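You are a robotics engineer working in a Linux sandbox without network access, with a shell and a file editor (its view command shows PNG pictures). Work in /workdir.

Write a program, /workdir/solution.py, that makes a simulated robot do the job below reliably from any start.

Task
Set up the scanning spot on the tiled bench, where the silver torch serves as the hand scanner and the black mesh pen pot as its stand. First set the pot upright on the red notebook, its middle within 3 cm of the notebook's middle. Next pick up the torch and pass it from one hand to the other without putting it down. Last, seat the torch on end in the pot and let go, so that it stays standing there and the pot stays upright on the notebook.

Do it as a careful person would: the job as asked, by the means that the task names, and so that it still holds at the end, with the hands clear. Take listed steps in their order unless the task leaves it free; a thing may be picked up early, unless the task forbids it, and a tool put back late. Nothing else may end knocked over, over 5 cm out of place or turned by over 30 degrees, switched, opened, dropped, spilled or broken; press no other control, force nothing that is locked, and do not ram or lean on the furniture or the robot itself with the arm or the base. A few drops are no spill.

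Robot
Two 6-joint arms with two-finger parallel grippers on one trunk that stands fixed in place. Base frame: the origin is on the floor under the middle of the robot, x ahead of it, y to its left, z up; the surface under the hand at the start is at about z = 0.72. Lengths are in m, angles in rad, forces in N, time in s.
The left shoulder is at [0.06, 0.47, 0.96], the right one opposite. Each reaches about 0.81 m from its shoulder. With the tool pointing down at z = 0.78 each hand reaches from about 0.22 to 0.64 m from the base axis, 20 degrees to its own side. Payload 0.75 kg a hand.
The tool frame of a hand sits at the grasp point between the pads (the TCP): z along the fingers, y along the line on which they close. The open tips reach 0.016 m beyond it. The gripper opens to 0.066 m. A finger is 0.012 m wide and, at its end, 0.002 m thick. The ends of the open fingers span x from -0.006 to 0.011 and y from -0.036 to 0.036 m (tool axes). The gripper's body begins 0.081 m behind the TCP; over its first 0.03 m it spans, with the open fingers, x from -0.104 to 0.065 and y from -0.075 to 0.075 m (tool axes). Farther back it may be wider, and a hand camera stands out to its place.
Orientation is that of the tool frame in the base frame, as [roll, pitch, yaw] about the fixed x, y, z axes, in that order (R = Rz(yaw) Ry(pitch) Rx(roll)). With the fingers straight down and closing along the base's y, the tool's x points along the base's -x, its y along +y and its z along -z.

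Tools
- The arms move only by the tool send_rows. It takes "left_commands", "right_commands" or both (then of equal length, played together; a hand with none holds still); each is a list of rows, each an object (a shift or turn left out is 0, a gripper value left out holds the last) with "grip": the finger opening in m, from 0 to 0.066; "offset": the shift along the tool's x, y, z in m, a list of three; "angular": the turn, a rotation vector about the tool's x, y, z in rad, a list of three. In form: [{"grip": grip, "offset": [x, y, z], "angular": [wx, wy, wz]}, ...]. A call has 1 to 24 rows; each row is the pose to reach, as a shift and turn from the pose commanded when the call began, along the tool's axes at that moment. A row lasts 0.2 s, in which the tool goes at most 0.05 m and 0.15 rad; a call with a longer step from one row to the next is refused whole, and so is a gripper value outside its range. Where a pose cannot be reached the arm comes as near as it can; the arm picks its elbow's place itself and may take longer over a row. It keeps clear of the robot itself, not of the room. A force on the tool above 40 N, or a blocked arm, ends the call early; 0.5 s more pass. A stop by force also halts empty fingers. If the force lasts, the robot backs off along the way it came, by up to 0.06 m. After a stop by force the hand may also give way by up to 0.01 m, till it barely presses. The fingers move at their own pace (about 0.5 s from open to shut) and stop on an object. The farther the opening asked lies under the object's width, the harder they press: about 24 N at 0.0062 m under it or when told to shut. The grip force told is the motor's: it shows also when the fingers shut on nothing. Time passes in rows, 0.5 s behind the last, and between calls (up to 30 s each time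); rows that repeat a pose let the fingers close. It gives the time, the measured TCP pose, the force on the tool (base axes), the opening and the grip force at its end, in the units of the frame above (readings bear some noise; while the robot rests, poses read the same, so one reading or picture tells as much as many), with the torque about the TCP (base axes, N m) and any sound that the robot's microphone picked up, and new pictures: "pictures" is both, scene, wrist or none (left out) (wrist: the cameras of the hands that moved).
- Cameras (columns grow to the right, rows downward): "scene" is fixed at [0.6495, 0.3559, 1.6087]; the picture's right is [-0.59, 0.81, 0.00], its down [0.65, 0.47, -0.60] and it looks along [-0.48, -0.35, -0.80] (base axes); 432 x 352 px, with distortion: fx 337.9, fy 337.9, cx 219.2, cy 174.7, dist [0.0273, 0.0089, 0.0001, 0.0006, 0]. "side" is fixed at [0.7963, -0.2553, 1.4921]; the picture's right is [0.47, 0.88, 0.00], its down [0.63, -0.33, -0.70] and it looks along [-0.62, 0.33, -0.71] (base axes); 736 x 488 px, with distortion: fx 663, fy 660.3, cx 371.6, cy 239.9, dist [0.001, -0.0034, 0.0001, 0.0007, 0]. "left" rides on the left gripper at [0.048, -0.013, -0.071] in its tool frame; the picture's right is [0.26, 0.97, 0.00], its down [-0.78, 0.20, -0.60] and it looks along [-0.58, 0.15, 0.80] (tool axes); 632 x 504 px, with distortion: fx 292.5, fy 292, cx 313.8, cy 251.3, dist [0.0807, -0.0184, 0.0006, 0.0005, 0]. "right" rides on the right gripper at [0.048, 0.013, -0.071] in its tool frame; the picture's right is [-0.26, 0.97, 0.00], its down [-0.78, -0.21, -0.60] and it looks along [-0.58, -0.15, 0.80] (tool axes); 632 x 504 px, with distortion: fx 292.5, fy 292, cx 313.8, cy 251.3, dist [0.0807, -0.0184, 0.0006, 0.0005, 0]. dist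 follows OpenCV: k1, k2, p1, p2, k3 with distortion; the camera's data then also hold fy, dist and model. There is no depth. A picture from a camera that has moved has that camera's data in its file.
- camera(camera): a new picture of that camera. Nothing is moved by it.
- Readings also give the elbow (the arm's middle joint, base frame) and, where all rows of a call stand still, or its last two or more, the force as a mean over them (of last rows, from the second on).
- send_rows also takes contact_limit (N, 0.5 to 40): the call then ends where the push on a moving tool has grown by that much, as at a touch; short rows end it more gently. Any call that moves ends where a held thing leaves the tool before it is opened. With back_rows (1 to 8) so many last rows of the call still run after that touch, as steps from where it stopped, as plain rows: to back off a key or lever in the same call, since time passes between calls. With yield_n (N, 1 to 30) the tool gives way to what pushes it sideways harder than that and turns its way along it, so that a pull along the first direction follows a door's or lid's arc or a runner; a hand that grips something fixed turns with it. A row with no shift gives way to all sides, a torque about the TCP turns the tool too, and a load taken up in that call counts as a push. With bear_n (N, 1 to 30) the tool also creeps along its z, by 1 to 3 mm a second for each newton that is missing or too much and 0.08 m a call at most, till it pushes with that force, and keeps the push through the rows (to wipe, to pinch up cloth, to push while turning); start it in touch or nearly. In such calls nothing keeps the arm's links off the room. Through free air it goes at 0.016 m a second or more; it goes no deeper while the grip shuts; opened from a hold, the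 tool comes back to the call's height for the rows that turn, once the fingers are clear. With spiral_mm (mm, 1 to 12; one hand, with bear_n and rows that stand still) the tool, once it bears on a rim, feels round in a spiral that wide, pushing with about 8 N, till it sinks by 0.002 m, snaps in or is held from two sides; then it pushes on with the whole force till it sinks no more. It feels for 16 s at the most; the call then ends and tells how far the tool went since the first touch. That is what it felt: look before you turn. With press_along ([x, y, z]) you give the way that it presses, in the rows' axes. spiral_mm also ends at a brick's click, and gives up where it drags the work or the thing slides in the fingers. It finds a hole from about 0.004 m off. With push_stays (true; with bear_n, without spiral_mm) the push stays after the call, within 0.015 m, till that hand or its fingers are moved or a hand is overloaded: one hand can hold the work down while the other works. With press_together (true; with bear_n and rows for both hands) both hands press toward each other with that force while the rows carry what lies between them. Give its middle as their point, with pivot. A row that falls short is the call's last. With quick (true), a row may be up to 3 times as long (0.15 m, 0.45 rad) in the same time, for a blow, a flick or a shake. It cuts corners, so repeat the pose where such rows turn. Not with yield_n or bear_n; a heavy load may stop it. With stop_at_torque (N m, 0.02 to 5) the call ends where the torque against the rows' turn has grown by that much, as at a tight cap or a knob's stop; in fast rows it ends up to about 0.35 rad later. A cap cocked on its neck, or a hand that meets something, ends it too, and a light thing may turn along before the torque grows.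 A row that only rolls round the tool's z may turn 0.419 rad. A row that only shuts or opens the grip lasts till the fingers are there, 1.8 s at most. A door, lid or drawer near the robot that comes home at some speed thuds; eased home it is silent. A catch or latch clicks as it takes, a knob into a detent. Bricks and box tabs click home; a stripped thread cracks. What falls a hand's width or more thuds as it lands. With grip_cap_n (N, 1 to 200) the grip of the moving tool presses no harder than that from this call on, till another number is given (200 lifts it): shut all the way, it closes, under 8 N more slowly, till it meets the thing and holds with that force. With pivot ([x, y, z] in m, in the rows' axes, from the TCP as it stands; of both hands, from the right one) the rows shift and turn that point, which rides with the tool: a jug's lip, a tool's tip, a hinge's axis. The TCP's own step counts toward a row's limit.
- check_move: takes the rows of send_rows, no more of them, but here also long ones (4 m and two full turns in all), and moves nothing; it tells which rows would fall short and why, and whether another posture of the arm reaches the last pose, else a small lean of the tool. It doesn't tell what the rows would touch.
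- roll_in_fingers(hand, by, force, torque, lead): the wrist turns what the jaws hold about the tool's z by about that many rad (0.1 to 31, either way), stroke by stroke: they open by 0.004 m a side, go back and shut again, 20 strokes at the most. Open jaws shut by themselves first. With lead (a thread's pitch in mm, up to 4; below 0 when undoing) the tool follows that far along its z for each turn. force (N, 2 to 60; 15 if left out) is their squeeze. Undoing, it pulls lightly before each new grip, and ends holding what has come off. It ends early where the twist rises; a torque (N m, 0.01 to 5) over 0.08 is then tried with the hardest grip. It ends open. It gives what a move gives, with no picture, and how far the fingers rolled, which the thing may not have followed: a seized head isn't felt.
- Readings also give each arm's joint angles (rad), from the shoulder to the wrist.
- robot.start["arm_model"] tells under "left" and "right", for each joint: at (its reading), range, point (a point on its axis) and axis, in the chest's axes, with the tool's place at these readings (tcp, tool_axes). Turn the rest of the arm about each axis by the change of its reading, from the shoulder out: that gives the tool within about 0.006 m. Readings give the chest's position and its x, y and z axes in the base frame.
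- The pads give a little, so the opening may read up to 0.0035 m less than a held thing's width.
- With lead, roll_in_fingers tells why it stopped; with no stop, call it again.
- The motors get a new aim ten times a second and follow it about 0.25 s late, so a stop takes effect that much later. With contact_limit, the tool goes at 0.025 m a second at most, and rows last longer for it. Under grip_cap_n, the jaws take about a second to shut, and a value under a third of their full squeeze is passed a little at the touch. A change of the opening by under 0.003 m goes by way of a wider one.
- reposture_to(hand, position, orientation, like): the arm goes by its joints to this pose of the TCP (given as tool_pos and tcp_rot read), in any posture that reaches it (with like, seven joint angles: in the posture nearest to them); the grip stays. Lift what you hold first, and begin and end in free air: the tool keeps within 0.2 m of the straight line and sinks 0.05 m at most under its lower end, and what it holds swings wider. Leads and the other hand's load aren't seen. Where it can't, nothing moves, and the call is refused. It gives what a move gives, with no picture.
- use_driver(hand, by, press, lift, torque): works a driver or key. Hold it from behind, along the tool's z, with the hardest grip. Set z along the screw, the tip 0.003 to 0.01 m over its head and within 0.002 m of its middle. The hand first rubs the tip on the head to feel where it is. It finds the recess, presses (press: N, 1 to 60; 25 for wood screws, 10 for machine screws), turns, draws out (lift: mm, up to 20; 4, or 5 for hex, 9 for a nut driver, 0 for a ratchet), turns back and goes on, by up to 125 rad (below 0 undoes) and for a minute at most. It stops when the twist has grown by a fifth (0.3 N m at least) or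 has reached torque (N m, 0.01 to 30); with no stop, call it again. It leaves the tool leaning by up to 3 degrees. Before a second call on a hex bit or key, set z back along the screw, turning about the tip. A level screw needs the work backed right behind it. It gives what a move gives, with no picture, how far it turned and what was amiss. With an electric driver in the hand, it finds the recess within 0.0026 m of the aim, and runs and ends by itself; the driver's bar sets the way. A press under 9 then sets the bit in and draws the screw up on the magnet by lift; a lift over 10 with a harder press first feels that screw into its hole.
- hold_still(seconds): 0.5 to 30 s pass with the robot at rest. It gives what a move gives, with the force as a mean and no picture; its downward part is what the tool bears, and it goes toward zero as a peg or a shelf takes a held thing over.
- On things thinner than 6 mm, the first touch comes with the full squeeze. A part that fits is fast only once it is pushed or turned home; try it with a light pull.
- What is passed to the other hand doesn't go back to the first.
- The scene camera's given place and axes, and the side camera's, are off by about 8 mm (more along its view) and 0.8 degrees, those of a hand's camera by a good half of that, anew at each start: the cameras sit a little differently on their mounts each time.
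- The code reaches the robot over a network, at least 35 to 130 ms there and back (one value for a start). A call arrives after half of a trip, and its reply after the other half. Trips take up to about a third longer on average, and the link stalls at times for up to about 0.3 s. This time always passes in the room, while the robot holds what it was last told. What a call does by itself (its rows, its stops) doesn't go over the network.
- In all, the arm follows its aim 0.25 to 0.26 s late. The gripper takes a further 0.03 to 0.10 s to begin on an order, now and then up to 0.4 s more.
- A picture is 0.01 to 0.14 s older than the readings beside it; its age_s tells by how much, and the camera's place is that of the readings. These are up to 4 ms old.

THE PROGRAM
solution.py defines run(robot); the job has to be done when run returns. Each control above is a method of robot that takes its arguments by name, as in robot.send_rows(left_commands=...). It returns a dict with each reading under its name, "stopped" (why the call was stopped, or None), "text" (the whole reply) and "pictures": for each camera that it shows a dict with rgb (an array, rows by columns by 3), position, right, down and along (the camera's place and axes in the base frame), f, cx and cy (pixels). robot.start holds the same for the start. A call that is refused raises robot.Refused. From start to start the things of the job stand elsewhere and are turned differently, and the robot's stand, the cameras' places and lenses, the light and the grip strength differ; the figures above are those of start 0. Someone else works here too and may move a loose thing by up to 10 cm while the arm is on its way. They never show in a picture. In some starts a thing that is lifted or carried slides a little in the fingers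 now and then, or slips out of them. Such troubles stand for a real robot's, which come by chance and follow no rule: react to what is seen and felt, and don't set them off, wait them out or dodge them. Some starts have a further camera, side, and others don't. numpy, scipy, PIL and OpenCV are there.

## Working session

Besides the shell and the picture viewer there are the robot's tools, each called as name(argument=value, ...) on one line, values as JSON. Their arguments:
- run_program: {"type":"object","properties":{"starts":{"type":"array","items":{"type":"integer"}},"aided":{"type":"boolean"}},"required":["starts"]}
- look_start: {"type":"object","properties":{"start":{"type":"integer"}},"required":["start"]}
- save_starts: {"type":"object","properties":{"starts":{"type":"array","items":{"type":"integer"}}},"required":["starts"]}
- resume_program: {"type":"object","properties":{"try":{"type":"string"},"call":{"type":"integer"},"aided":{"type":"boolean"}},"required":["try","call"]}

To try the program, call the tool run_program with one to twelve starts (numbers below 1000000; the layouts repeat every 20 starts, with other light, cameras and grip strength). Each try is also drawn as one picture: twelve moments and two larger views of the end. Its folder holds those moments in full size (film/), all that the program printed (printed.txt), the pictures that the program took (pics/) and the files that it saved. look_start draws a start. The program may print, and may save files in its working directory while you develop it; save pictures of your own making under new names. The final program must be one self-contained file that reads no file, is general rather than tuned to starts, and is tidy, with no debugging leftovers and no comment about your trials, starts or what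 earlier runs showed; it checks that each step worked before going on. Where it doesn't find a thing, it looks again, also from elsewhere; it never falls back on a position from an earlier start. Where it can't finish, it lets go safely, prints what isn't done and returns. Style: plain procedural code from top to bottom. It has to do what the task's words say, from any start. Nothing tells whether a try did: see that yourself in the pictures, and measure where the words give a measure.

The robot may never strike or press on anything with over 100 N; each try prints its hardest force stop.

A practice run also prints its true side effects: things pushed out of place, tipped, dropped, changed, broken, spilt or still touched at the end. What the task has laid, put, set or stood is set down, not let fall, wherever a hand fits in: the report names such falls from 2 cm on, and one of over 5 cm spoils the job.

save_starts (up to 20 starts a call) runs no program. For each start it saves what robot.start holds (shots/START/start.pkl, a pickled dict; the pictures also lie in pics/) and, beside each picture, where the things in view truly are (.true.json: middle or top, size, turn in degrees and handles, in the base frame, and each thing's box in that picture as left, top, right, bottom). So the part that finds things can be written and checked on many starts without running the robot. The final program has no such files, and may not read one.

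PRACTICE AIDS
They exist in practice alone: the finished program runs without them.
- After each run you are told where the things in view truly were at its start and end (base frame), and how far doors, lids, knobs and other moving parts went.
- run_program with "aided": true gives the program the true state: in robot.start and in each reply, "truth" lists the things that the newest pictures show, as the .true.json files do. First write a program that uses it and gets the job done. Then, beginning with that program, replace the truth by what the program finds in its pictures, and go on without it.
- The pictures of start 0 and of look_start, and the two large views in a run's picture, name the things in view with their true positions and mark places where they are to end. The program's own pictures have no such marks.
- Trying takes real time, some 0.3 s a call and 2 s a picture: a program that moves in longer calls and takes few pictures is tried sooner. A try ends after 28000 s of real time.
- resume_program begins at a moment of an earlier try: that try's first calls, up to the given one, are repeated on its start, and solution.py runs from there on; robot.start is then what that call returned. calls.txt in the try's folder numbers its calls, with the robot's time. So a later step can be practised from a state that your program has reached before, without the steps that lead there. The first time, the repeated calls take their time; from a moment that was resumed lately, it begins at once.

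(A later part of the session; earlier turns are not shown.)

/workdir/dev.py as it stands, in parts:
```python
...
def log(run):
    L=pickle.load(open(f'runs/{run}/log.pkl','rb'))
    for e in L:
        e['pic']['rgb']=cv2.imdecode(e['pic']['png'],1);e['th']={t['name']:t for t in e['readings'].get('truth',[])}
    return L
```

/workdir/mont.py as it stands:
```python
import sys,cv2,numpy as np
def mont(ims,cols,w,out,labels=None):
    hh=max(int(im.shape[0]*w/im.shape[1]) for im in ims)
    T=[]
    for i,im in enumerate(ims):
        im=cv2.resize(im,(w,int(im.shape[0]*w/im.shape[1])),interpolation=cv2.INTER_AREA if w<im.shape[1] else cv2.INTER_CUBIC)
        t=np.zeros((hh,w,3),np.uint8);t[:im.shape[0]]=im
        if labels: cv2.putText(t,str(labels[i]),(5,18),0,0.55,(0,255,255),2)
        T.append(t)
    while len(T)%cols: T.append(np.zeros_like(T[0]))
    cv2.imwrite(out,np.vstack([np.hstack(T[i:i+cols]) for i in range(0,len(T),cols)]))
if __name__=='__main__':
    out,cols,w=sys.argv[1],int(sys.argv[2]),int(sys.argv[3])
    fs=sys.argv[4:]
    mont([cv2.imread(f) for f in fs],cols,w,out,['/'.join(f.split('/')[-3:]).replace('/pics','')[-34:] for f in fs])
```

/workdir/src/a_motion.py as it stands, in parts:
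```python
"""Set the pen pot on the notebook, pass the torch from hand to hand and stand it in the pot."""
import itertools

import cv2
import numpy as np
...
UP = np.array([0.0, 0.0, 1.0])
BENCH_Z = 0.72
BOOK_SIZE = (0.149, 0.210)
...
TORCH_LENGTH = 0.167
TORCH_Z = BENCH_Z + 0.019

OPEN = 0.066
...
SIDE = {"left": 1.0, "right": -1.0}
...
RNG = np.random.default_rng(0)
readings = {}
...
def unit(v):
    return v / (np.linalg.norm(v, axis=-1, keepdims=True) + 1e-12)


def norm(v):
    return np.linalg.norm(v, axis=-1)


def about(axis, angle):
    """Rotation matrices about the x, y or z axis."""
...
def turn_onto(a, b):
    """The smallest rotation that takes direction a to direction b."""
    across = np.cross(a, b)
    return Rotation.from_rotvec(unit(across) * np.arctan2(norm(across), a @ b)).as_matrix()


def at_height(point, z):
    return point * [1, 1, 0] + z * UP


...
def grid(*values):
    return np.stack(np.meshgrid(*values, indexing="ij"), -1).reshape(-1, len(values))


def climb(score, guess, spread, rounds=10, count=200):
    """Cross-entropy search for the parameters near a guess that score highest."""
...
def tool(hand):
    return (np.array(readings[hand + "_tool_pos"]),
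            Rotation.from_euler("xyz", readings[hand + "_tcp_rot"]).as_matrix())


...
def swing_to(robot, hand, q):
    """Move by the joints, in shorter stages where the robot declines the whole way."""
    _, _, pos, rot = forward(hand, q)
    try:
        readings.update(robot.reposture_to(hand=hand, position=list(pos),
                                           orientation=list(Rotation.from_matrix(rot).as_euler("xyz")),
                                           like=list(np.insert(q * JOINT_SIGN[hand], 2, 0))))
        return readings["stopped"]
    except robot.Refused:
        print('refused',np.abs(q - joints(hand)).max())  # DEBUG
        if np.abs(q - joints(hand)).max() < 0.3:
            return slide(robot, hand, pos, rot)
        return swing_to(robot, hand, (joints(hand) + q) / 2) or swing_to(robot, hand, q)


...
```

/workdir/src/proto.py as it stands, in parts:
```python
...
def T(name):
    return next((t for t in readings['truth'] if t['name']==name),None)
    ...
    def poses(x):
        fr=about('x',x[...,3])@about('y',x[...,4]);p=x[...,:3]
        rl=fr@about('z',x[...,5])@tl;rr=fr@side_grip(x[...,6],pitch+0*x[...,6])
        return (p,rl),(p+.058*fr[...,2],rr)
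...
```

```bash
cd /workdir
cat > src/b_vision.py <<'E'


# ---------------------------------------------------------------- seeing
# A thing's pose is six numbers: its middle, then its axis (pot: up; torch: tail to head;
# notebook: along its long side). Poses are found by laying the known outline over the picture.

def prepare(picture, hand=None):
    """An undistorted picture with its camera and a mask of what the open fingers leave visible."""
    matrix = np.array([[picture["f"], 0, picture["cx"]], [0, picture.get("fy", picture["f"]), picture["cy"]], [0, 0, 1]])
    size = picture["rgb"].shape[1::-1]
    maps = cv2.initUndistortRectifyMap(matrix, np.array(picture.get("dist", np.zeros(5)), float), None, matrix, size, cv2.CV_32F)
    visible = cv2.remap(np.ones(size[::-1], np.uint8), *maps, cv2.INTER_NEAREST)
    if hand:
        for finger in FINGERS_IN_VIEW:
            cv2.fillPoly(visible, [np.int32(finger * [SIDE[hand], 1] * picture["f"] + matrix[:2, 2])], 0)
    return {"rgb": cv2.remap(picture["rgb"], *maps, cv2.INTER_LINEAR, borderMode=cv2.BORDER_REPLICATE).astype(np.float32),
            "visible": np.pad(visible[2:-2, 2:-2], 2) > 0, "matrix": matrix, "place": np.array(picture["position"]),
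            "axes": np.array([picture["right"], picture["down"], picture["along"]])}


def pixel_index(view, points):
    """Flat pixel numbers of points given in the camera's frame; those outside fall on the border."""
    rows, columns = view["visible"].shape
    depth = np.maximum(points[..., 2], 1e-4)
    (fx, _, cx), (_, fy, cy) = view["matrix"][:2].tolist()
    return (np.clip(fy * points[..., 1] / depth + cy + 0.5, 0, rows - 1).astype(int) * columns
            + np.clip(fx * points[..., 0] / depth + cx + 0.5, 0, columns - 1).astype(int))


def edge_fields(view, thing, slack):
    """How near each pixel lies to an edge of each direction: a lenient field and a strict one."""
    red, green, blue = np.moveaxis(np.log(cv2.GaussianBlur(view["rgb"], (0, 0), 0.9) + 15), -1, 0)
    layers = [(red + green + blue) / 3]
    if thing == "torch":
        layers += [cv2.GaussianBlur(c, (0, 0), 0.8) for c in (1.2 * (red - green), 0.8 * (blue - green))]
    gx, gy = (np.array([cv2.Sobel(c, cv2.CV_32F, *order, scale=1 / 8) for c in layers]) for order in ((1, 0), (0, 1)))
    steep = np.sqrt((gx ** 2 + gy ** 2).sum(0))
    if thing == "torch":
        angle = np.arctan2(2 * (gx * gy).sum(0), (gx ** 2 - gy ** 2).sum(0)) / 2
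    else:
        angle = np.arctan2(gy[0], gx[0])
    cos, sin = np.cos(angle), np.sin(angle)
    v, u = np.indices(steep.shape, np.float32)
    beside = {d: cv2.remap(steep, u + d * cos, v + d * sin, cv2.INTER_LINEAR) for d in (-3, -1, 1, 3)}
    sharp = np.maximum(steep - np.minimum(beside[-3], beside[3]), 0)
    faint = max(3 * np.percentile(steep, 30), 0.008 if thing == "torch" else 0.025)
    edge = (steep >= np.maximum(beside[-1], beside[1])) * view["visible"] * sharp ** 2 / (sharp ** 2 + faint ** 2)
    kernels = [cv2.getStructuringElement(shape, (3, 3)) for shape in (cv2.MORPH_CROSS, cv2.MORPH_RECT)]
    fields = np.empty((2, DIRECTIONS, edge.size), np.float32)
    for k, way in enumerate(np.arange(DIRECTIONS) * 2 * np.pi / DIRECTIONS):
        agree = cos * np.cos(way) + sin * np.sin(way)
        agree = np.abs(agree) if thing == "torch" else agree
        for level, reach in enumerate((slack, 2)):
            field = (edge * np.clip((agree - 0.87) / 0.1, 0, 1)).astype(np.float32)
            for n in range(reach + 1):
                field = np.maximum(field, cv2.dilate(field, kernels[n % 2]) * (1 - 0.8 / reach))
            field -= 0.6 * cv2.blur(field, (15 + 4 * reach,) * 2)
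            fields[level, k] = np.where(view["visible"], field, UNSEEN).ravel()
    return fields


def red_fields(view, slack):
    """Plus one where the picture is red, minus one where it is light and not red: blurred and sharp."""
    red, green, blue = np.moveaxis(cv2.GaussianBlur(view["rgb"], (0, 0), 0.8), -1, 0)
    share = np.clip(((red - green - np.abs(green - blue)) / (red + 20) - 0.1) / 0.1, 0, 1)
    field = (share - (1 - share) * np.clip((green - 35) / 25, 0, 1)) * view["visible"]
    return [cv2.GaussianBlur(field, (0, 0), blur).ravel() for blur in (slack, 1)]


def outline(thing, middle, axis, stride=1):
    """Outline points and their outward normals for a pot or torch posed in the camera's frame."""
    ahead = -(middle * axis).sum(-1, keepdims=True)
    facing = -middle - ahead * axis
    away = norm(facing)[:, None]
    frame = np.stack([facing / away, np.cross(axis, facing) / away, axis], 1)
    along, radius, slope, side = FLANKS[thing][::stride].T
    cos = np.clip((radius + slope * (ahead - along)) / away, -1, 1)
    sin = side * np.sqrt(1 - cos ** 2)
    points = [np.stack(np.broadcast_arrays(radius * cos, radius * sin, along), -1)]
    normals = [np.stack(np.broadcast_arrays(cos, sin, -slope), -1)]
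    along, radius, wire, angle = RINGS[thing][::stride].T
    cos, sin = np.cos(angle) * np.sign((along - ahead) * along), np.sin(angle)
    rise = ahead - along
    out = unit(np.stack([cos * np.abs(rise), sin * np.abs(rise), (radius - away * cos) * np.sign(rise)], -1))
    points.append(np.stack(np.broadcast_arrays(radius * cos, radius * sin, along), -1) + wire[:, None] * out)
    normals.append(np.sign(wire)[:, None] * out)
    return np.concatenate(points, 1) @ frame, np.concatenate(normals, 1) @ frame


def agreement(thing, view, field, poses, stride=1):
    """For each pose, how well the picture shows the thing there (about 0 to 1)."""
    middle = np.float32((poses[:, :3] - view["place"]) @ view["axes"].T)
    axis = np.float32(unit(poses[:, 3:]) @ view["axes"].T)
    if thing == "notebook":
        across = unit(np.cross(axis, view["axes"][:, 2]))
        points = middle[:, None] + BOOK_PROBES[::stride, :2] @ np.stack([across, axis], 1)
        return (field[pixel_index(view, points)] * BOOK_PROBES[::stride, 2]).mean(1)
    points, normals = outline(thing, middle, axis, stride)
    way = np.rint(np.arctan2(normals[..., 1], normals[..., 0]) * DIRECTIONS / (2 * np.pi)).astype(int) % DIRECTIONS
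    return field[way, pixel_index(view, points)].mean(1)


def fit(thing, views, seeds, doubt):
    """The pose that suits the views best, and its score; doubt(poses) counts against unlikely ones."""
    fields = []
    for view in views:
        slack = int(np.clip(0.006 * view["matrix"][0, 0] / np.median(norm(seeds[:, :3] - view["place"])), 3, 10))
        fields.append(red_fields(view, slack) if thing == "notebook" else edge_fields(view, thing, slack))

    def score(poses, level, stride=1):
        shown = np.mean([agreement(thing, v, f[level], poses, stride) for v, f in zip(views, fields)], 0)
        return shown - 0.01 * doubt(poses) - np.square(norm(poses[:, 3:]) - 1)

    rough = np.concatenate([score(seeds[i:i + 4000], 0, 3) for i in range(0, len(seeds), 4000)])
    seeds = seeds[np.argsort(-rough)[:2000]]
    seeds = seeds[np.argsort(-score(seeds, 0))]
    found = []
    while len(seeds) and len(found) < 10:
        pose, _ = climb(lambda p: score(p, 0), seeds[0], [0.004] * 3 + [0.04] * 3, 5, 160)
        found.append(climb(lambda p: score(p, 1), pose, [0.002] * 3 + [0.02] * 3, 6, 160))
        seeds = seeds[norm((seeds - seeds[0]) * ([1] * 3 + [0.08] * 3)) > 0.013]
    found.sort(key=lambda f: -f[1])
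    pose, _ = max((climb(lambda p: score(p, 1), pose, [0.0025] * 3 + [0.025] * 3, 14, 320) for pose, _ in found[:3]),
                  key=lambda f: f[1])
    pose[3:] = unit(pose[3:])
    return pose, (score(pose[None], 1) + 0.01 * doubt(pose[None]))[0]


def fit_near(thing, views, guess, shift, tilt):
    """Fit a thing that is expected within about shift (m) and tilt (rad) of a guessed pose."""
    spread = np.r_[np.broadcast_to(shift, 3), np.broadcast_to(tilt, 3)]
    seeds = guess + spread * RNG.normal(size=(40000, 6))
    seeds[:, 3:] = unit(seeds[:, 3:])
    return fit(thing, views, seeds, lambda poses: np.square((poses - guess) / spread).sum(1))


def fit_resting(thing, view, around, radius):
    """Fit a thing that rests, turned any way, within a radius of a point at the height of its middle."""
    step, headings = {"pot": (0.004, 1), "notebook": (0.015, 24), "torch": (0.007, 48)}[thing]
    steps = np.arange(-radius, radius, step)
    spots = around + grid(steps, steps, [-0.012, 0, 0.012] if thing == "pot" else [0])
    shown = view["visible"].ravel()[pixel_index(view, (spots - view["place"]) @ view["axes"].T)]
    spots = spots[(norm(spots - around) < np.where(shown, radius, 0.03))]
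    axes = [UP] if thing == "pot" else about("z", np.arange(headings) * 2 * np.pi / headings)[..., 0]
    seeds = np.c_[np.repeat(spots, headings, 0), np.tile(axes, (len(spots), 1))]

    def doubt(poses):
        tilt = norm(poses[:, 3:5]) if thing == "pot" else poses[:, 5] - (TORCH_SLOPE if thing == "torch" else 0)
        return np.square((poses[:, 2] - around[2]) / 0.012) + np.square(tilt / 0.06)

    return fit(thing, [view], seeds, doubt)
E
python3 - <<'E'
s=open('/workdir/src/a_motion.py').read()
s=s.replace('''TORCH_Z = BENCH_Z + 0.019
''','''TORCH_Z, TORCH_SLOPE = BENCH_Z + 0.019, 0.05

# Outlines. A flank point: place along the axis, radius, slope, side.
# A ring point: place along the axis, radius, wire radius (below 0 for its inner edge), angle.
FLANKS = {
    "pot": np.float32([[s, 0.038, 0, side] for s in np.linspace(-0.035, 0.035, 5) for side in (1, -1)]),
    "torch": np.float32([[*flank, side] for side in (1, -1) for flank in
                         [(s, 0.0146, 0) for s in np.linspace(-0.079, 0.024, 22)]
                         + [(s, 0.0146 + 0.36 * (s - 0.028), 0.36) for s in np.linspace(0.031, 0.045, 6)]
                         + [(s, 0.0216, 0) for s in np.linspace(0.052, 0.080, 9)]])}
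RINGS = {
    "pot": np.float32([[s, 0.0378, wire, a] for s, wire in ((0.0468, 0.0022), (0.0468, -0.0022), (-0.0468, 0.0022))
                       for a in np.linspace(0, 2 * np.pi, 40, endpoint=False)]),
    "torch": np.float32([[s, radius, 0.0015, a] for s, radius in ((-0.081, 0.013), (0.081, 0.020))
                         for a in np.linspace(-1.1, 1.1, 10)])}
# Points just inside (+1) and outside (-1) the notebook's red cover, and all over it.
BOOK_PROBES = np.float32(
    [[*(np.array(corner) * (np.array(BOOK_SIZE) / 2 - sign * 0.003)), sign] for sign in (1, -1)
     for t in np.linspace(-0.92, 0.92, 10) for corner in ((t, 1), (t, -1), (1, t), (-1, t))]
    + [[x, y, 1] for x in np.linspace(-0.055, 0.055, 5) for y in np.linspace(-0.085, 0.085, 7)])
# The open fingers in the left hand's picture, in focal lengths from its middle; the right is its mirror image.
FINGERS_IN_VIEW = (np.array([[-0.29, -0.31], [-0.29, -0.19], [-0.85, 0.9], [-1.2, 0.9], [-1.2, -0.28]]),
                   np.array([[0.31, -0.06], [0.36, -0.15], [1.2, 0.28], [1.2, 0.9], [0.55, 0.9]]))
DIRECTIONS = 16
UNSEEN = 0.2
''').replace('import itertools\n\n','')
open('/workdir/src/a_motion.py','w').write(s)
E
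cat >> dev.py <<'E'
def lib():
    import types;m=types.ModuleType('S');exec(open('/workdir/src/a_motion.py').read()+open('/workdir/src/b_vision.py').read(),m.__dict__);return m
def pts2d(S,thing,v,pose):
    m=((pose[:3]-v['place'])@v['axes'].T)[None];a=(pose[3:]@v['axes'].T)[None]
    if thing=='notebook':
        P=m+S.BOOK_PROBES[:40,:2]*[1.04,1.03]@np.stack([S.unit(np.cross(a[0],v['axes'][:,2])),a[0]])
    else: P=S.outline(thing,m,a)[0][0]
    return (P@v['matrix'].T)[:,:2]/np.maximum(P[:,2:],1e-3)
def draw(S,v,items,size=330,crop=True,gamma=.7):
    U=[pts2d(S,t,v,p) for t,p in items];im=(255*(v['rgb'][...,::-1]/255)**gamma).astype(np.uint8);H,W=im.shape[:2]
    A=np.clip(np.vstack(U),0,[W,H]) if crop else np.array([[0,0],[W,H]]);c=(A.min(0)+A.max(0))/2;r=np.ptp(A,axis=0).max()/2*(1.15 if crop else 1)+10;k=size/2/r
    im=cv2.warpAffine(im,np.float32([[k,0,size/2-k*c[0]],[0,k,size/2-k*c[1]]]),(size,size),flags=cv2.INTER_CUBIC)
    for u,col in zip(U,[(0,255,0),(255,255,0),(0,255,255)]):
        for p in np.clip((u-c)*k+size/2,-99,2000): cv2.circle(im,tuple(int(x*8) for x in p),8,col,-1,cv2.LINE_AA,3)
    return im
def truepose(th,thing):
    t=th[{'pot':'pen pot'}.get(thing,thing)];y=np.radians(t['yaw']+(90 if thing=='notebook' else 0));c=np.array(t['centre'])
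    return np.r_[c,0,0,1] if thing=='pot' else np.r_[c+[0,0,.007 if thing=='notebook' else -.003],np.cos(y),np.sin(y),0]
np.set_printoptions(suppress=True,linewidth=200)
E
cat > t1.py <<'E'
from dev import *
import time,sys
S=lib();runs=['003_start6','005_start1','005_start2','005_start9','005_start13','006_start3','006_start4','006_start12','006_start15']
ims=[];lab=[]
for run in runs:
    L={e['tag']:e for e in log(run)};out=run
    for tag,thing,z,rad in(('pot_far','pot',.769,.2),('pot_near','pot',.769,.06),('torch_far','torch',.739,.2),('torch_near','torch',.739,.06),('pot_hover','notebook',.733,.2)):
        e=L[tag];v=S.prepare(e['pic'],e['cam']);tp=truepose(e['th'],thing);t=time.time()
        p,s=S.fit_resting(thing,v,S.at_height(tp[:3],z),rad)
        out+=f" | {s:.2f} {((p-tp)[:3]*1000).round().astype(int)} {time.time()-t:.1f}s"
        ims.append(draw(S,v,[(thing,p)],220));lab.append(f'{s:.2f}')
    print(out)
o=[r*5+c for c in range(5) for r in range(len(runs))]
mont([ims[i] for i in o],9,220,'v/a.png',[lab[i] for i in o])
E
python3 t1.py
```

```text
003_start6 | 0.20 [-44 -56   0] 0.6s | 0.20 [  0 -33   0] 0.5s | 0.22 [ 98 -90   0] 0.5s | 0.20 [-55 -28   0] 0.4s | 0.79 [ 5 -8 -1] 0.1s
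005_start1 | 0.21 [ 20 -43   0] 0.5s | 0.20 [15 26  0] 0.5s | 0.24 [127  97   1] 0.5s | 0.20 [-55 -16   0] 0.4s | 0.71 [-6 32  5] 0.1s
005_start2 | 0.20 [-131   96    0] 0.5s | 0.20 [21 49  0] 0.5s | 0.22 [123  73   0] 0.5s | 0.21 [ 1 77  0] 0.4s | 0.84 [ 0 -4  9] 0.1s
005_start9 | 0.20 [72 73  0] 0.5s | 0.19 [-20  46   0] 0.5s | 0.22 [115 -56   1] 0.5s | 0.20 [-56 -30   0] 0.4s | 0.72 [ 6 -7  3] 0.1s
005_start13 | 0.21 [   5 -142   -1] 0.5s | 0.20 [-10  58   0] 0.5s | 0.21 [  58 -110    1] 0.5s | 0.21 [-56  -4   0] 0.4s | 0.74 [ 8 19  0] 0.1s
006_start3 | 0.20 [  7 -46   0] 0.5s | 0.21 [ 23 -53   0] 0.5s | 0.21 [141  81   1] 0.5s | 0.21 [-27  46   0] 0.4s | 0.75 [-3  4  7] 0.1s
006_start4 | 0.20 [ 21 123   0] 0.5s | 0.20 [ 33 -11   0] 0.5s | 0.22 [-30 -87  -1] 0.5s | 0.20 [-51 -25   0] 0.4s | 0.64 [-5 22 14] 0.1s
006_start12 | 0.20 [150  79   0] 0.5s | 0.21 [-27 -42   1] 0.5s | 0.22 [ -28 -124    0] 0.5s | 0.20 [-31 -47   0] 0.4s | 0.82 [9 3 0] 0.1s
006_start15 | 0.19 [ -13 -166    0] 0.5s | 0.21 [-25 -21   0] 0.5s | 0.22 [128 167   0] 0.5s | 0.22 [50  9  7] 0.4s | 0.81 [-16   3   1] 0.1s
```

View /workdir/v/a.png

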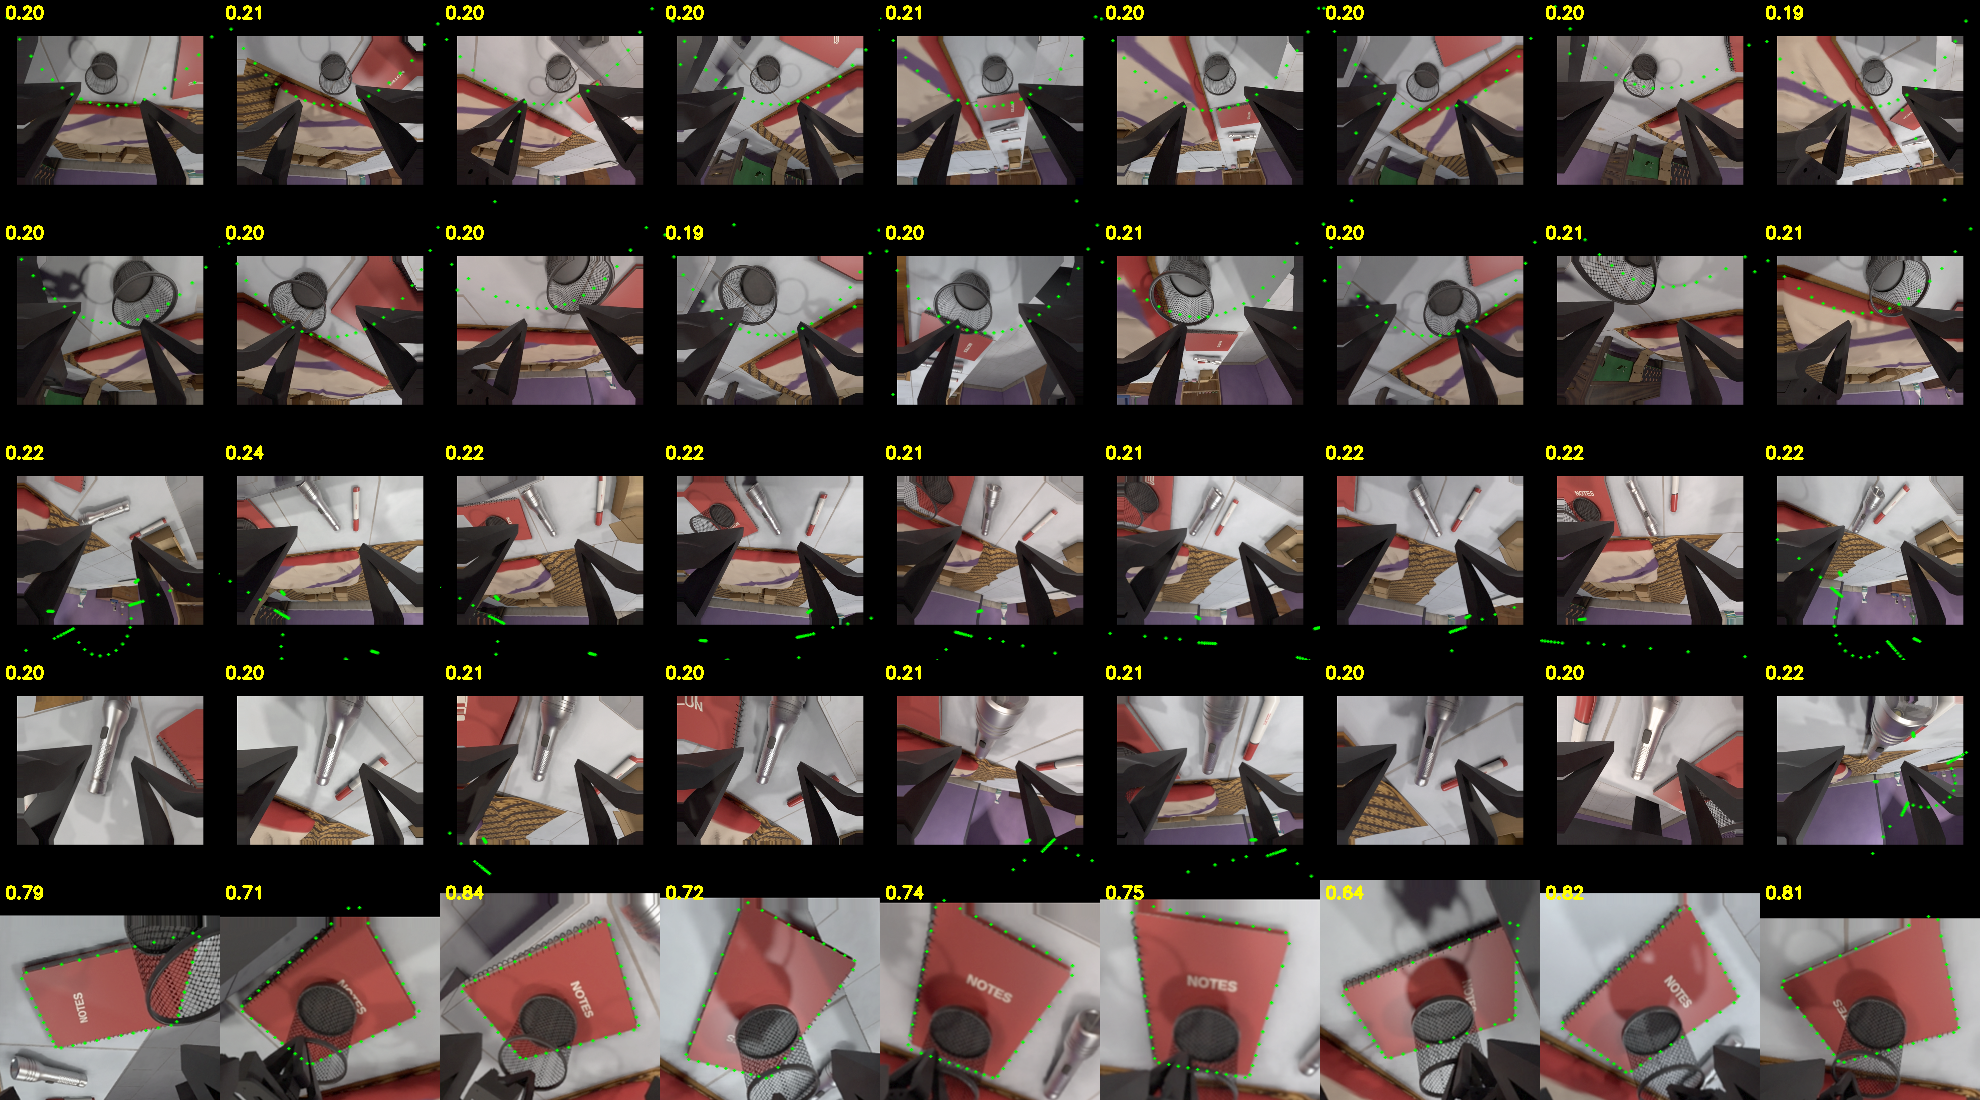

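```bash
cd /workdir; sed -i 's/    return np.concatenate(points, 1) @ frame,/    return middle[:, None] + np.concatenate(points, 1) @ frame,/' src/b_vision.py; python3 t1.py
```

```text
003_start6 | 0.55 [-8 13  5] 0.9s | 0.38 [3 7 1] 0.8s | 0.49 [-11   0  -3] 0.8s | 0.43 [ 1 -1 -2] 0.6s | 0.79 [ 5 -8 -1] 0.2s
005_start1 | 0.59 [ -5 -13   2] 0.6s | 0.38 [ 1 -9  1] 0.5s | 0.48 [-11   3  -4] 0.6s | 0.46 [-4  3 13] 0.4s | 0.71 [-6 32  5] 0.1s
005_start2 | 0.58 [-6  8  2] 0.7s | 0.38 [ 1  6 -3] 0.6s | 0.52 [ 8 -6 -6] 0.6s | 0.45 [ 3 -5 -2] 0.4s | 0.84 [ 0 -4  9] 0.1s
005_start9 | 0.57 [ 9  8 -1] 0.5s | 0.42 [ 7  6 -2] 0.6s | 0.56 [ 7 13 -9] 0.5s | 0.48 [0 5 0] 0.4s | 0.72 [ 6 -7  3] 0.1s
005_start13 | 0.54 [1 0 7] 0.6s | 0.40 [-1 -1  5] 0.6s | 0.39 [-6 19  2] 0.6s | 0.48 [-3 -7 -5] 0.4s | 0.74 [ 8 19  0] 0.1s
006_start3 | 0.58 [-8 -2 10] 0.6s | 0.41 [-6 -2  1] 0.6s | 0.54 [ 4 -5 -5] 0.5s | 0.55 [ 9 -1  0] 0.4s | 0.75 [-3  4  7] 0.2s
006_start4 | 0.56 [6 1 3] 0.5s | 0.40 [-2 -3  5] 0.5s | 0.48 [-5 17 -2] 0.5s | 0.47 [0 3 3] 0.4s | 0.64 [-5 22 14] 0.1s
006_start12 | 0.52 [-6 11  8] 0.5s | 0.32 [-9  6  1] 0.5s | 0.47 [-6  5  1] 0.5s | 0.43 [ 8  7 10] 0.4s | 0.82 [9 3 0] 0.1s
006_start15 | 0.55 [ 4 -2 -3] 0.7s | 0.37 [ 9  3 -8] 0.8s | 0.61 [-3 -1  0] 0.8s | 0.51 [ 5 17 -1] 0.6s | 0.81 [-16   3   1] 0.2s
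```

View /workdir/v/a.png

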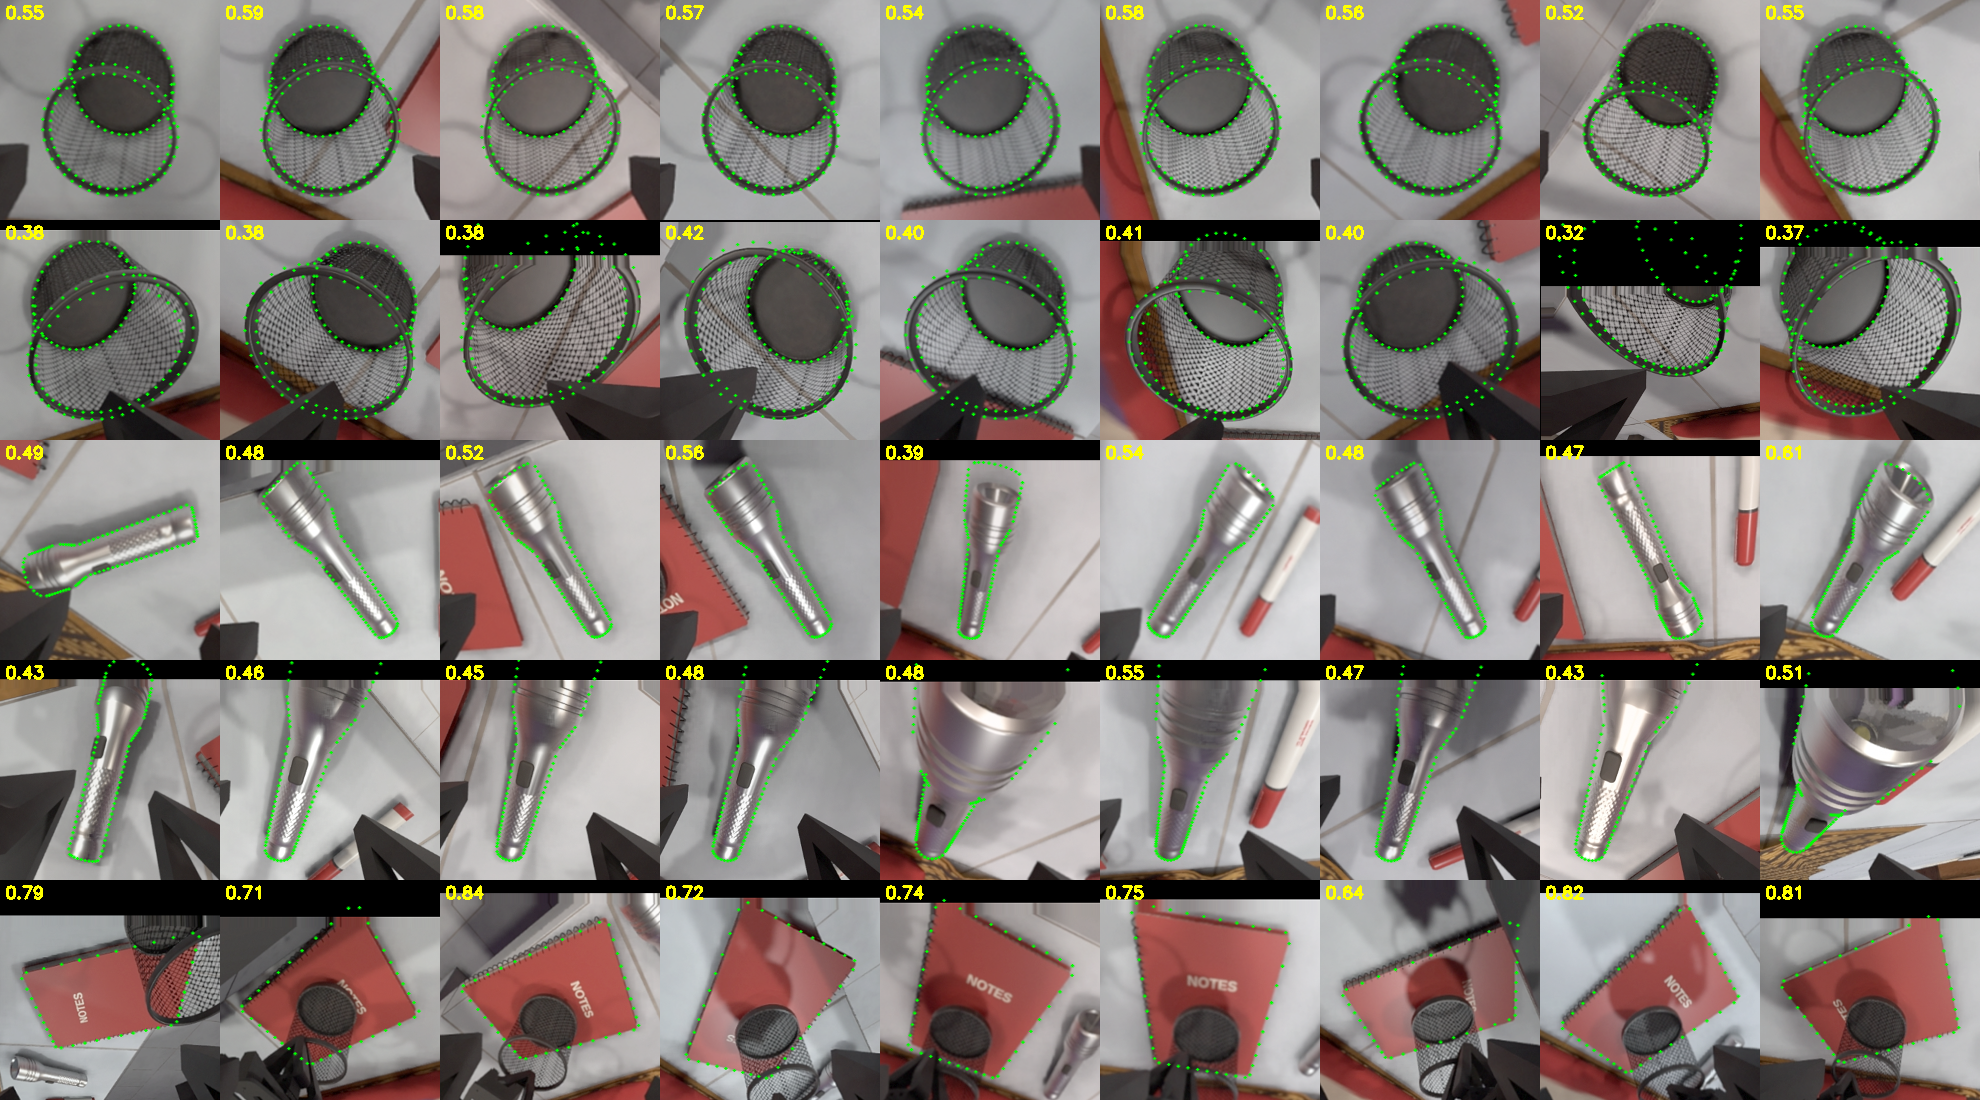

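```bash
cd /workdir; python3 - <<'E'
s=open('src/b_vision.py').read()
s=s.replace('''def edge_fields(view, thing, slack):''','''def edge_fields(view, thing, slack, pixels_per_mm):''')
s=s.replace('''    red, green, blue = np.moveaxis(np.log(cv2.GaussianBlur(view["rgb"], (0, 0), 0.9) + 15), -1, 0)
''','''    rgb = view["rgb"]
    if thing == "pot":
        mesh_wire = 2 * int(1.2 * pixels_per_mm) + 1
        rgb = cv2.morphologyEx(rgb, cv2.MORPH_CLOSE, cv2.getStructuringElement(cv2.MORPH_ELLIPSE, (mesh_wire,) * 2))
    red, green, blue = np.moveaxis(np.log(cv2.GaussianBlur(rgb, (0, 0), 0.9) + 15), -1, 0)
''')
s=s.replace('''        slack = int(np.clip(0.006 * view["matrix"][0, 0] / np.median(norm(seeds[:, :3] - view["place"])), 3, 10))
        fields.append(red_fields(view, slack) if thing == "notebook" else edge_fields(view, thing, slack))
''','''        scale = min(0.001 * view["matrix"][0, 0] / np.median(norm(seeds[:, :3] - view["place"])), 3)
        slack = int(np.clip(6 * scale, 3, 10))
        fields.append(red_fields(view, slack) if thing == "notebook" else edge_fields(view, thing, slack, scale))
''')
open('src/b_vision.py','w').write(s)
E
cat > t2.py <<'E'
from dev import *
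S=lib();runs=['003_start6','005_start1','005_start2','005_start9','005_start13','006_start3','006_start4','006_start12','006_start15']
D={'pot':[],'torch':[]}
for run in runs:
    L={e['tag']:e for e in log(run)}
    for tag,thing in(('pot_far','pot'),('pot_near','pot'),('seat0','pot'),('torch_far','torch'),('torch_near','torch')):
        e=L[tag];v=S.prepare(e['pic'],e['cam']);tp=truepose(e['th'],thing)
        p,s=S.fit_resting(thing,v,tp[:3],.06);f=S.edge_fields(v,thing,3,.292/S.norm(p[:3]-v['place']))[1].astype(np.float16);del v['rgb'];D[thing].append((v,f,p,tp))
def setm(thing,x):
    if thing=='pot':
        w,h,rb,wb,rf=x
        S.RINGS['pot']=np.float32([[s,r,ww,a] for s,r,ww in((h,.04-w,w),(h,.04-w,-w),(-h,rb,wb)) for a in np.linspace(0,2*np.pi,40,endpoint=False)]);S.FLANKS['pot'][:,1]=rf
    else:
        r,s0,k,R,st,rt,sh,rh=x
        S.FLANKS['torch']=np.float32([[*f,side] for side in(1,-1) for f in [(s,r,0) for s in np.linspace(-.079,.024,22)]+[(s,r+k*100*(s-s0),k*100) for s in np.linspace(.031,.045,6)]+[(s,R,0) for s in np.linspace(.052,.08,9)]])
        S.RINGS['torch']=np.float32([[s,rr,.0015,a] for s,rr in((st,rt),(sh,rh)) for a in np.linspace(-1.1,1.1,10)])
for thing,x in(('pot',np.array([.0022,.0468,.0378,.0022,.038])),('torch',np.array([.0146,.028,.0036,.0216,-.081,.013,.081,.02]))):
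    def total(x):
        setm(thing,x);o=[S.climb(lambda P:S.agreement(thing,v,f,P).astype(float)-(S.norm(P[:,3:])-1)**2-.003*((P[:,2]-tp[2])/.012)**2,p,[.001]*3+[.01]*3,8,120) for v,f,p,tp in D[thing]]
        return np.mean([s for _,s in o]),o
    sg=np.ones(len(x))*.0005
    for it in range(8):
        X=x+sg*np.random.randn(24,len(x));sc=np.array([total(a)[0] for a in X]);el=X[np.argsort(-sc)[:6]];x=el.mean(0);sg=.6*sg+.4*el.std(0)
        s,o=total(x);D[thing]=[(v,f,q[0],tp) for (v,f,p,tp),q in zip(D[thing],o)]
    print(thing,s,(x*1000).round(2),'dz',np.mean([p[2]-tp[2] for v,f,p,tp in D[thing]]),np.mean([p[5] for v,f,p,tp in D[thing]]))
E
time python3 t2.py
```

```text
pot 0.4978693820240884 [ 1.87 45.06 37.97  2.45 38.66] dz 0.0013892443500668945 1.0003120049738865
torch 0.49573157532722095 [ 14.89  28.18   3.76  21.72 -81.53  12.63  81.85  20.16] dz -0.004098954438921381 0.06804447160574432
real	2m18.530s
user	2m16.960s
sys	0m2.311s
```

```bash
cd /workdir; python3 - <<'E'
s=open('src/a_motion.py').read()
s=s.replace('[[s, 0.038, 0, side]','[[s, 0.0386, 0, side]')
s=s.replace('''np.float32([[s, 0.0378, wire, a] for s, wire in ((0.0468, 0.0022), (0.0468, -0.0022), (-0.0468, 0.0022))''','''np.float32([[s, 0.0381, wire, a] for s, wire in ((0.047, 0.0019), (0.047, -0.0019), (-0.044, 0.0023))''')
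s=s.replace('(s, 0.0146, 0)','(s, 0.0148, 0)').replace('(s, 0.0146 + 0.36 * (s - 0.028), 0.36)','(s, 0.0148 + 0.37 * (s - 0.028), 0.37)').replace('((-0.081, 0.013), (0.081, 0.020))','((-0.0815, 0.0127), (0.0818, 0.020))')
open('src/a_motion.py','w').write(s)
E
cat > t3.py <<'E'
from dev import *
S=lib();runs=['003_start6','005_start1','005_start2','005_start9','005_start13','006_start3','006_start4','006_start12','006_start15'];UP=S.UP
ims=[];lab=[]
for run in runs:
    L={e['tag']:e for e in log(run)};out=run
    for tag in('take_far','take_near','take_in'):
        e=L.get(tag,L['take_near']);v=S.prepare(e['pic'],e['cam']);S.readings.update(e['readings']);pl,rl=S.tool('left');pr,rr=S.tool('right')
        e0=L['torch_in'];S.readings.update(e0['readings']);head=S.tool('left')[1].T@(truepose(e0['th'],'torch')[3:]+[0,0,.05])
        p,s=S.fit_near('torch',[v],np.r_[pl,rl@head],.018,.1)
        out+=f" | {s:.2f} {((p[:3]-.058*p[3:]-pl+.058*rl@head)@rr*1000).round().astype(int)} {np.degrees((p[3:]-rl@head)@rr)[1:].round().astype(int)}"
        ims.append(draw(S,v,[('torch',p)],220));lab.append(f'{s:.2f}')
    V=[];P=[]
    for tag in('seatA','seatB'):
        e=L[tag];v=S.prepare(e['pic'],e['cam']);tp=truepose(e['th'],'pot')
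        p,s=S.fit_resting('pot',v,tp[:3],.06);R=S.turn_onto(p[3:],UP)
        out+=f" | {s:.2f} {((p-tp)[:3]*1000).round().astype(int)} {np.degrees(p[3:5]).round(1)}"
        v['place']=tp[:3]+R@(v['place']-p[:3]);v['axes']=v['axes']@R.T;V.append(v)
    S.readings.update(e['readings']);g=np.r_[S.tool('right')[0]-.058*UP,-UP];tc=e['th']['torch']['centre'];out+='\n      '
    for vs in(V[:1],V[1:],V):
        p,s=S.fit_near('torch',vs,g,.015,.1);out+=f" | {s:.2f} {((p[:3]-tc)*1000).round().astype(int)} head {((p[:3]+.08*p[3:]-tp[:3])*1000).round().astype(int)} {np.degrees(p[3:5]).round(1)}"
    for v in V: ims.append(draw(S,v,[('torch',p),('pot',tp)],220));lab.append(f'{s:.2f}')
    print(out)
o=[r*5+c for c in range(5) for r in range(len(runs))]
mont([ims[i] for i in o],9,220,'v/a.png',[lab[i] for i in o])
E
python3 t3.py
```

```text
003_start6 | 0.40 [  5  13 -20] [6 1] | 0.40 [  5  13 -20] [6 2] | 0.36 [  8  12 -20] [6 3] | 0.44 [-6 10  3] [-1.9  1.7] | 0.47 [-9 14 -6] [-1.1 -3. ]
       | 0.53 [ 0 -9  2] head [  2 -13  71] [1.8 6. ] | 0.48 [ 9 -6  1] head [  3 -14  70] [-3.2  3.9] | 0.41 [-1 -4  3] head [  2 -14  72] [3.3 2. ]
005_start1 | 0.39 [ 11  -4 -14] [1 0] | 0.42 [  9  -2 -15] [ 1 -3] | 0.39 [  8  -2 -15] [ 0 -2] | 0.47 [-8 14 12] [0.2 2.3] | 0.46 [ 1 27  4] [-2.  -1.5]
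       | 0.55 [  5 -16  -2] head [-10 -13  77] [-1.9  1.6] | 0.49 [ 7 -6  3] head [-9 -7 82] [-3.2 -1. ] | 0.43 [ 5 -5  3] head [-9 -7 82] [-1.8 -1.8]
005_start2 | 0.39 [ -5 -24   7] [5 0] | 0.42 [ -5 -22   7] [ 5 -2] | 0.36 [ -1 -18   5] [4 2] | 0.54 [-1  5  1] [-1.9  1.5] | 0.46 [-10  -9   4] [-2.6  1.1]
       | 0.60 [  5 -14  -1] head [ -6 -18  77] [ 2.4 -3.6] | 0.45 [11 -6 -2] head [  2 -12  76] [ 3.5 -5. ] | 0.37 [ 3 -2  4] head [-7 -8 82] [ 3.1 -5.2]
005_start9 | 0.42 [-7  4  7] [-3 -5] | 0.41 [-5  2  4] [-4 -3] | 0.38 [-3  0  3] [-4  0] | 0.52 [-7  8 -6] [-0.1 -0.8] | 0.43 [10 -2  8] [-4.1 -0.9]
       | 0.62 [ 3 -6  1] head [ 3  1 82] [-2.2  4.8] | 0.55 [ 6 -3  3] head [ 2  3 85] [-4.7  4.5] | 0.47 [ 2 -2  4] head [ 3  3 85] [-1.5  3.9]
005_start13 | 0.35 [-11   5  23] [ 0 -2] | 0.38 [-9  5 28] [ 0 -3] | 0.37 [-9  4 28] [ 0 -3] | 0.43 [ -5  14 -17] [-1.5 -2.1] | 0.42 [ 4  1 -2] [-3.9 -2.6]
       | 0.52 [  2 -12   0] head [23 -2 80] [8.8 4.5] | 0.47 [ 13 -10   2] head [29  1 81] [4.7 4.7] | 0.35 [-1 -2  5] head [21  5 85] [9.7 1.9]
006_start3 | 0.40 [ 21   2 -24] [1 5] | 0.40 [ 18   2 -21] [ 1 -1] | 0.41 [ 18   3 -21] [1 0] | 0.45 [12 -5  9] [2.  4.7] | 0.43 [ 0  8 -4] [1.7 3.5]
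       | 0.53 [ 2 -5  4] head [ 0 -6 84] [ 2.4 -0.4] | 0.49 [ 4 -3  6] head [-4 -5 86] [-1.6 -1.6] | 0.48 [ 1 -1  4] head [ 0 -7 85] [ 3.6 -3.6]
006_start4 | 0.44 [-24 -24  26] [-2 -2] | 0.42 [-22 -24  25] [-3 -1] | 0.37 [-17 -22  24] [-3  2] | 0.43 [-15  22 -15] [-0.1 -2.2] | 0.40 [  0 -24  17] [-4.8  3.8]
       | 0.53 [  8 -13  -2] head [ 14 -12  80] [0.9 2.7] | 0.50 [ 4 -4  2] head [13 -4 84] [2.7 0.9] | 0.45 [ 5 -4  2] head [13 -4 85] [1.7 1.5]
006_start12 | 0.42 [-8 -1 20] [ 0 -3] | 0.43 [-7 -2 19] [ 0 -2] | 0.39 [-6 -3 18] [ 0 -1] | 0.51 [-13  17  -2] [-1.7 -0.5] | 0.44 [-13  -4   8] [-3.8 -0.9]
       | 0.53 [ 0 -8  1] head [ 3  0 81] [-0.6  4.9] | 0.50 [ 7 -8  0] head [ 6  0 81] [-3.6  5.1] | 0.42 [-1 -3  3] head [ 3  1 83] [0.4 2.2]
006_start15 | 0.40 [ 12  20 -15] [-7 -1] | 0.38 [ 12  20 -16] [-7 -2] | 0.36 [ 12  19 -16] [-7  1] | 0.45 [ 2  6 11] [2.2 4. ] | 0.45 [-6 17 -7] [1.8 2.1]
       | 0.50 [ 2 -7  0] head [25  6 82] [ 7.8 10.2] | 0.48 [ 5 -4  4] head [21 11 85] [ 3.  11.2] | 0.43 [ 0 -2  3] head [25  8 85] [8.9 8. ]
```

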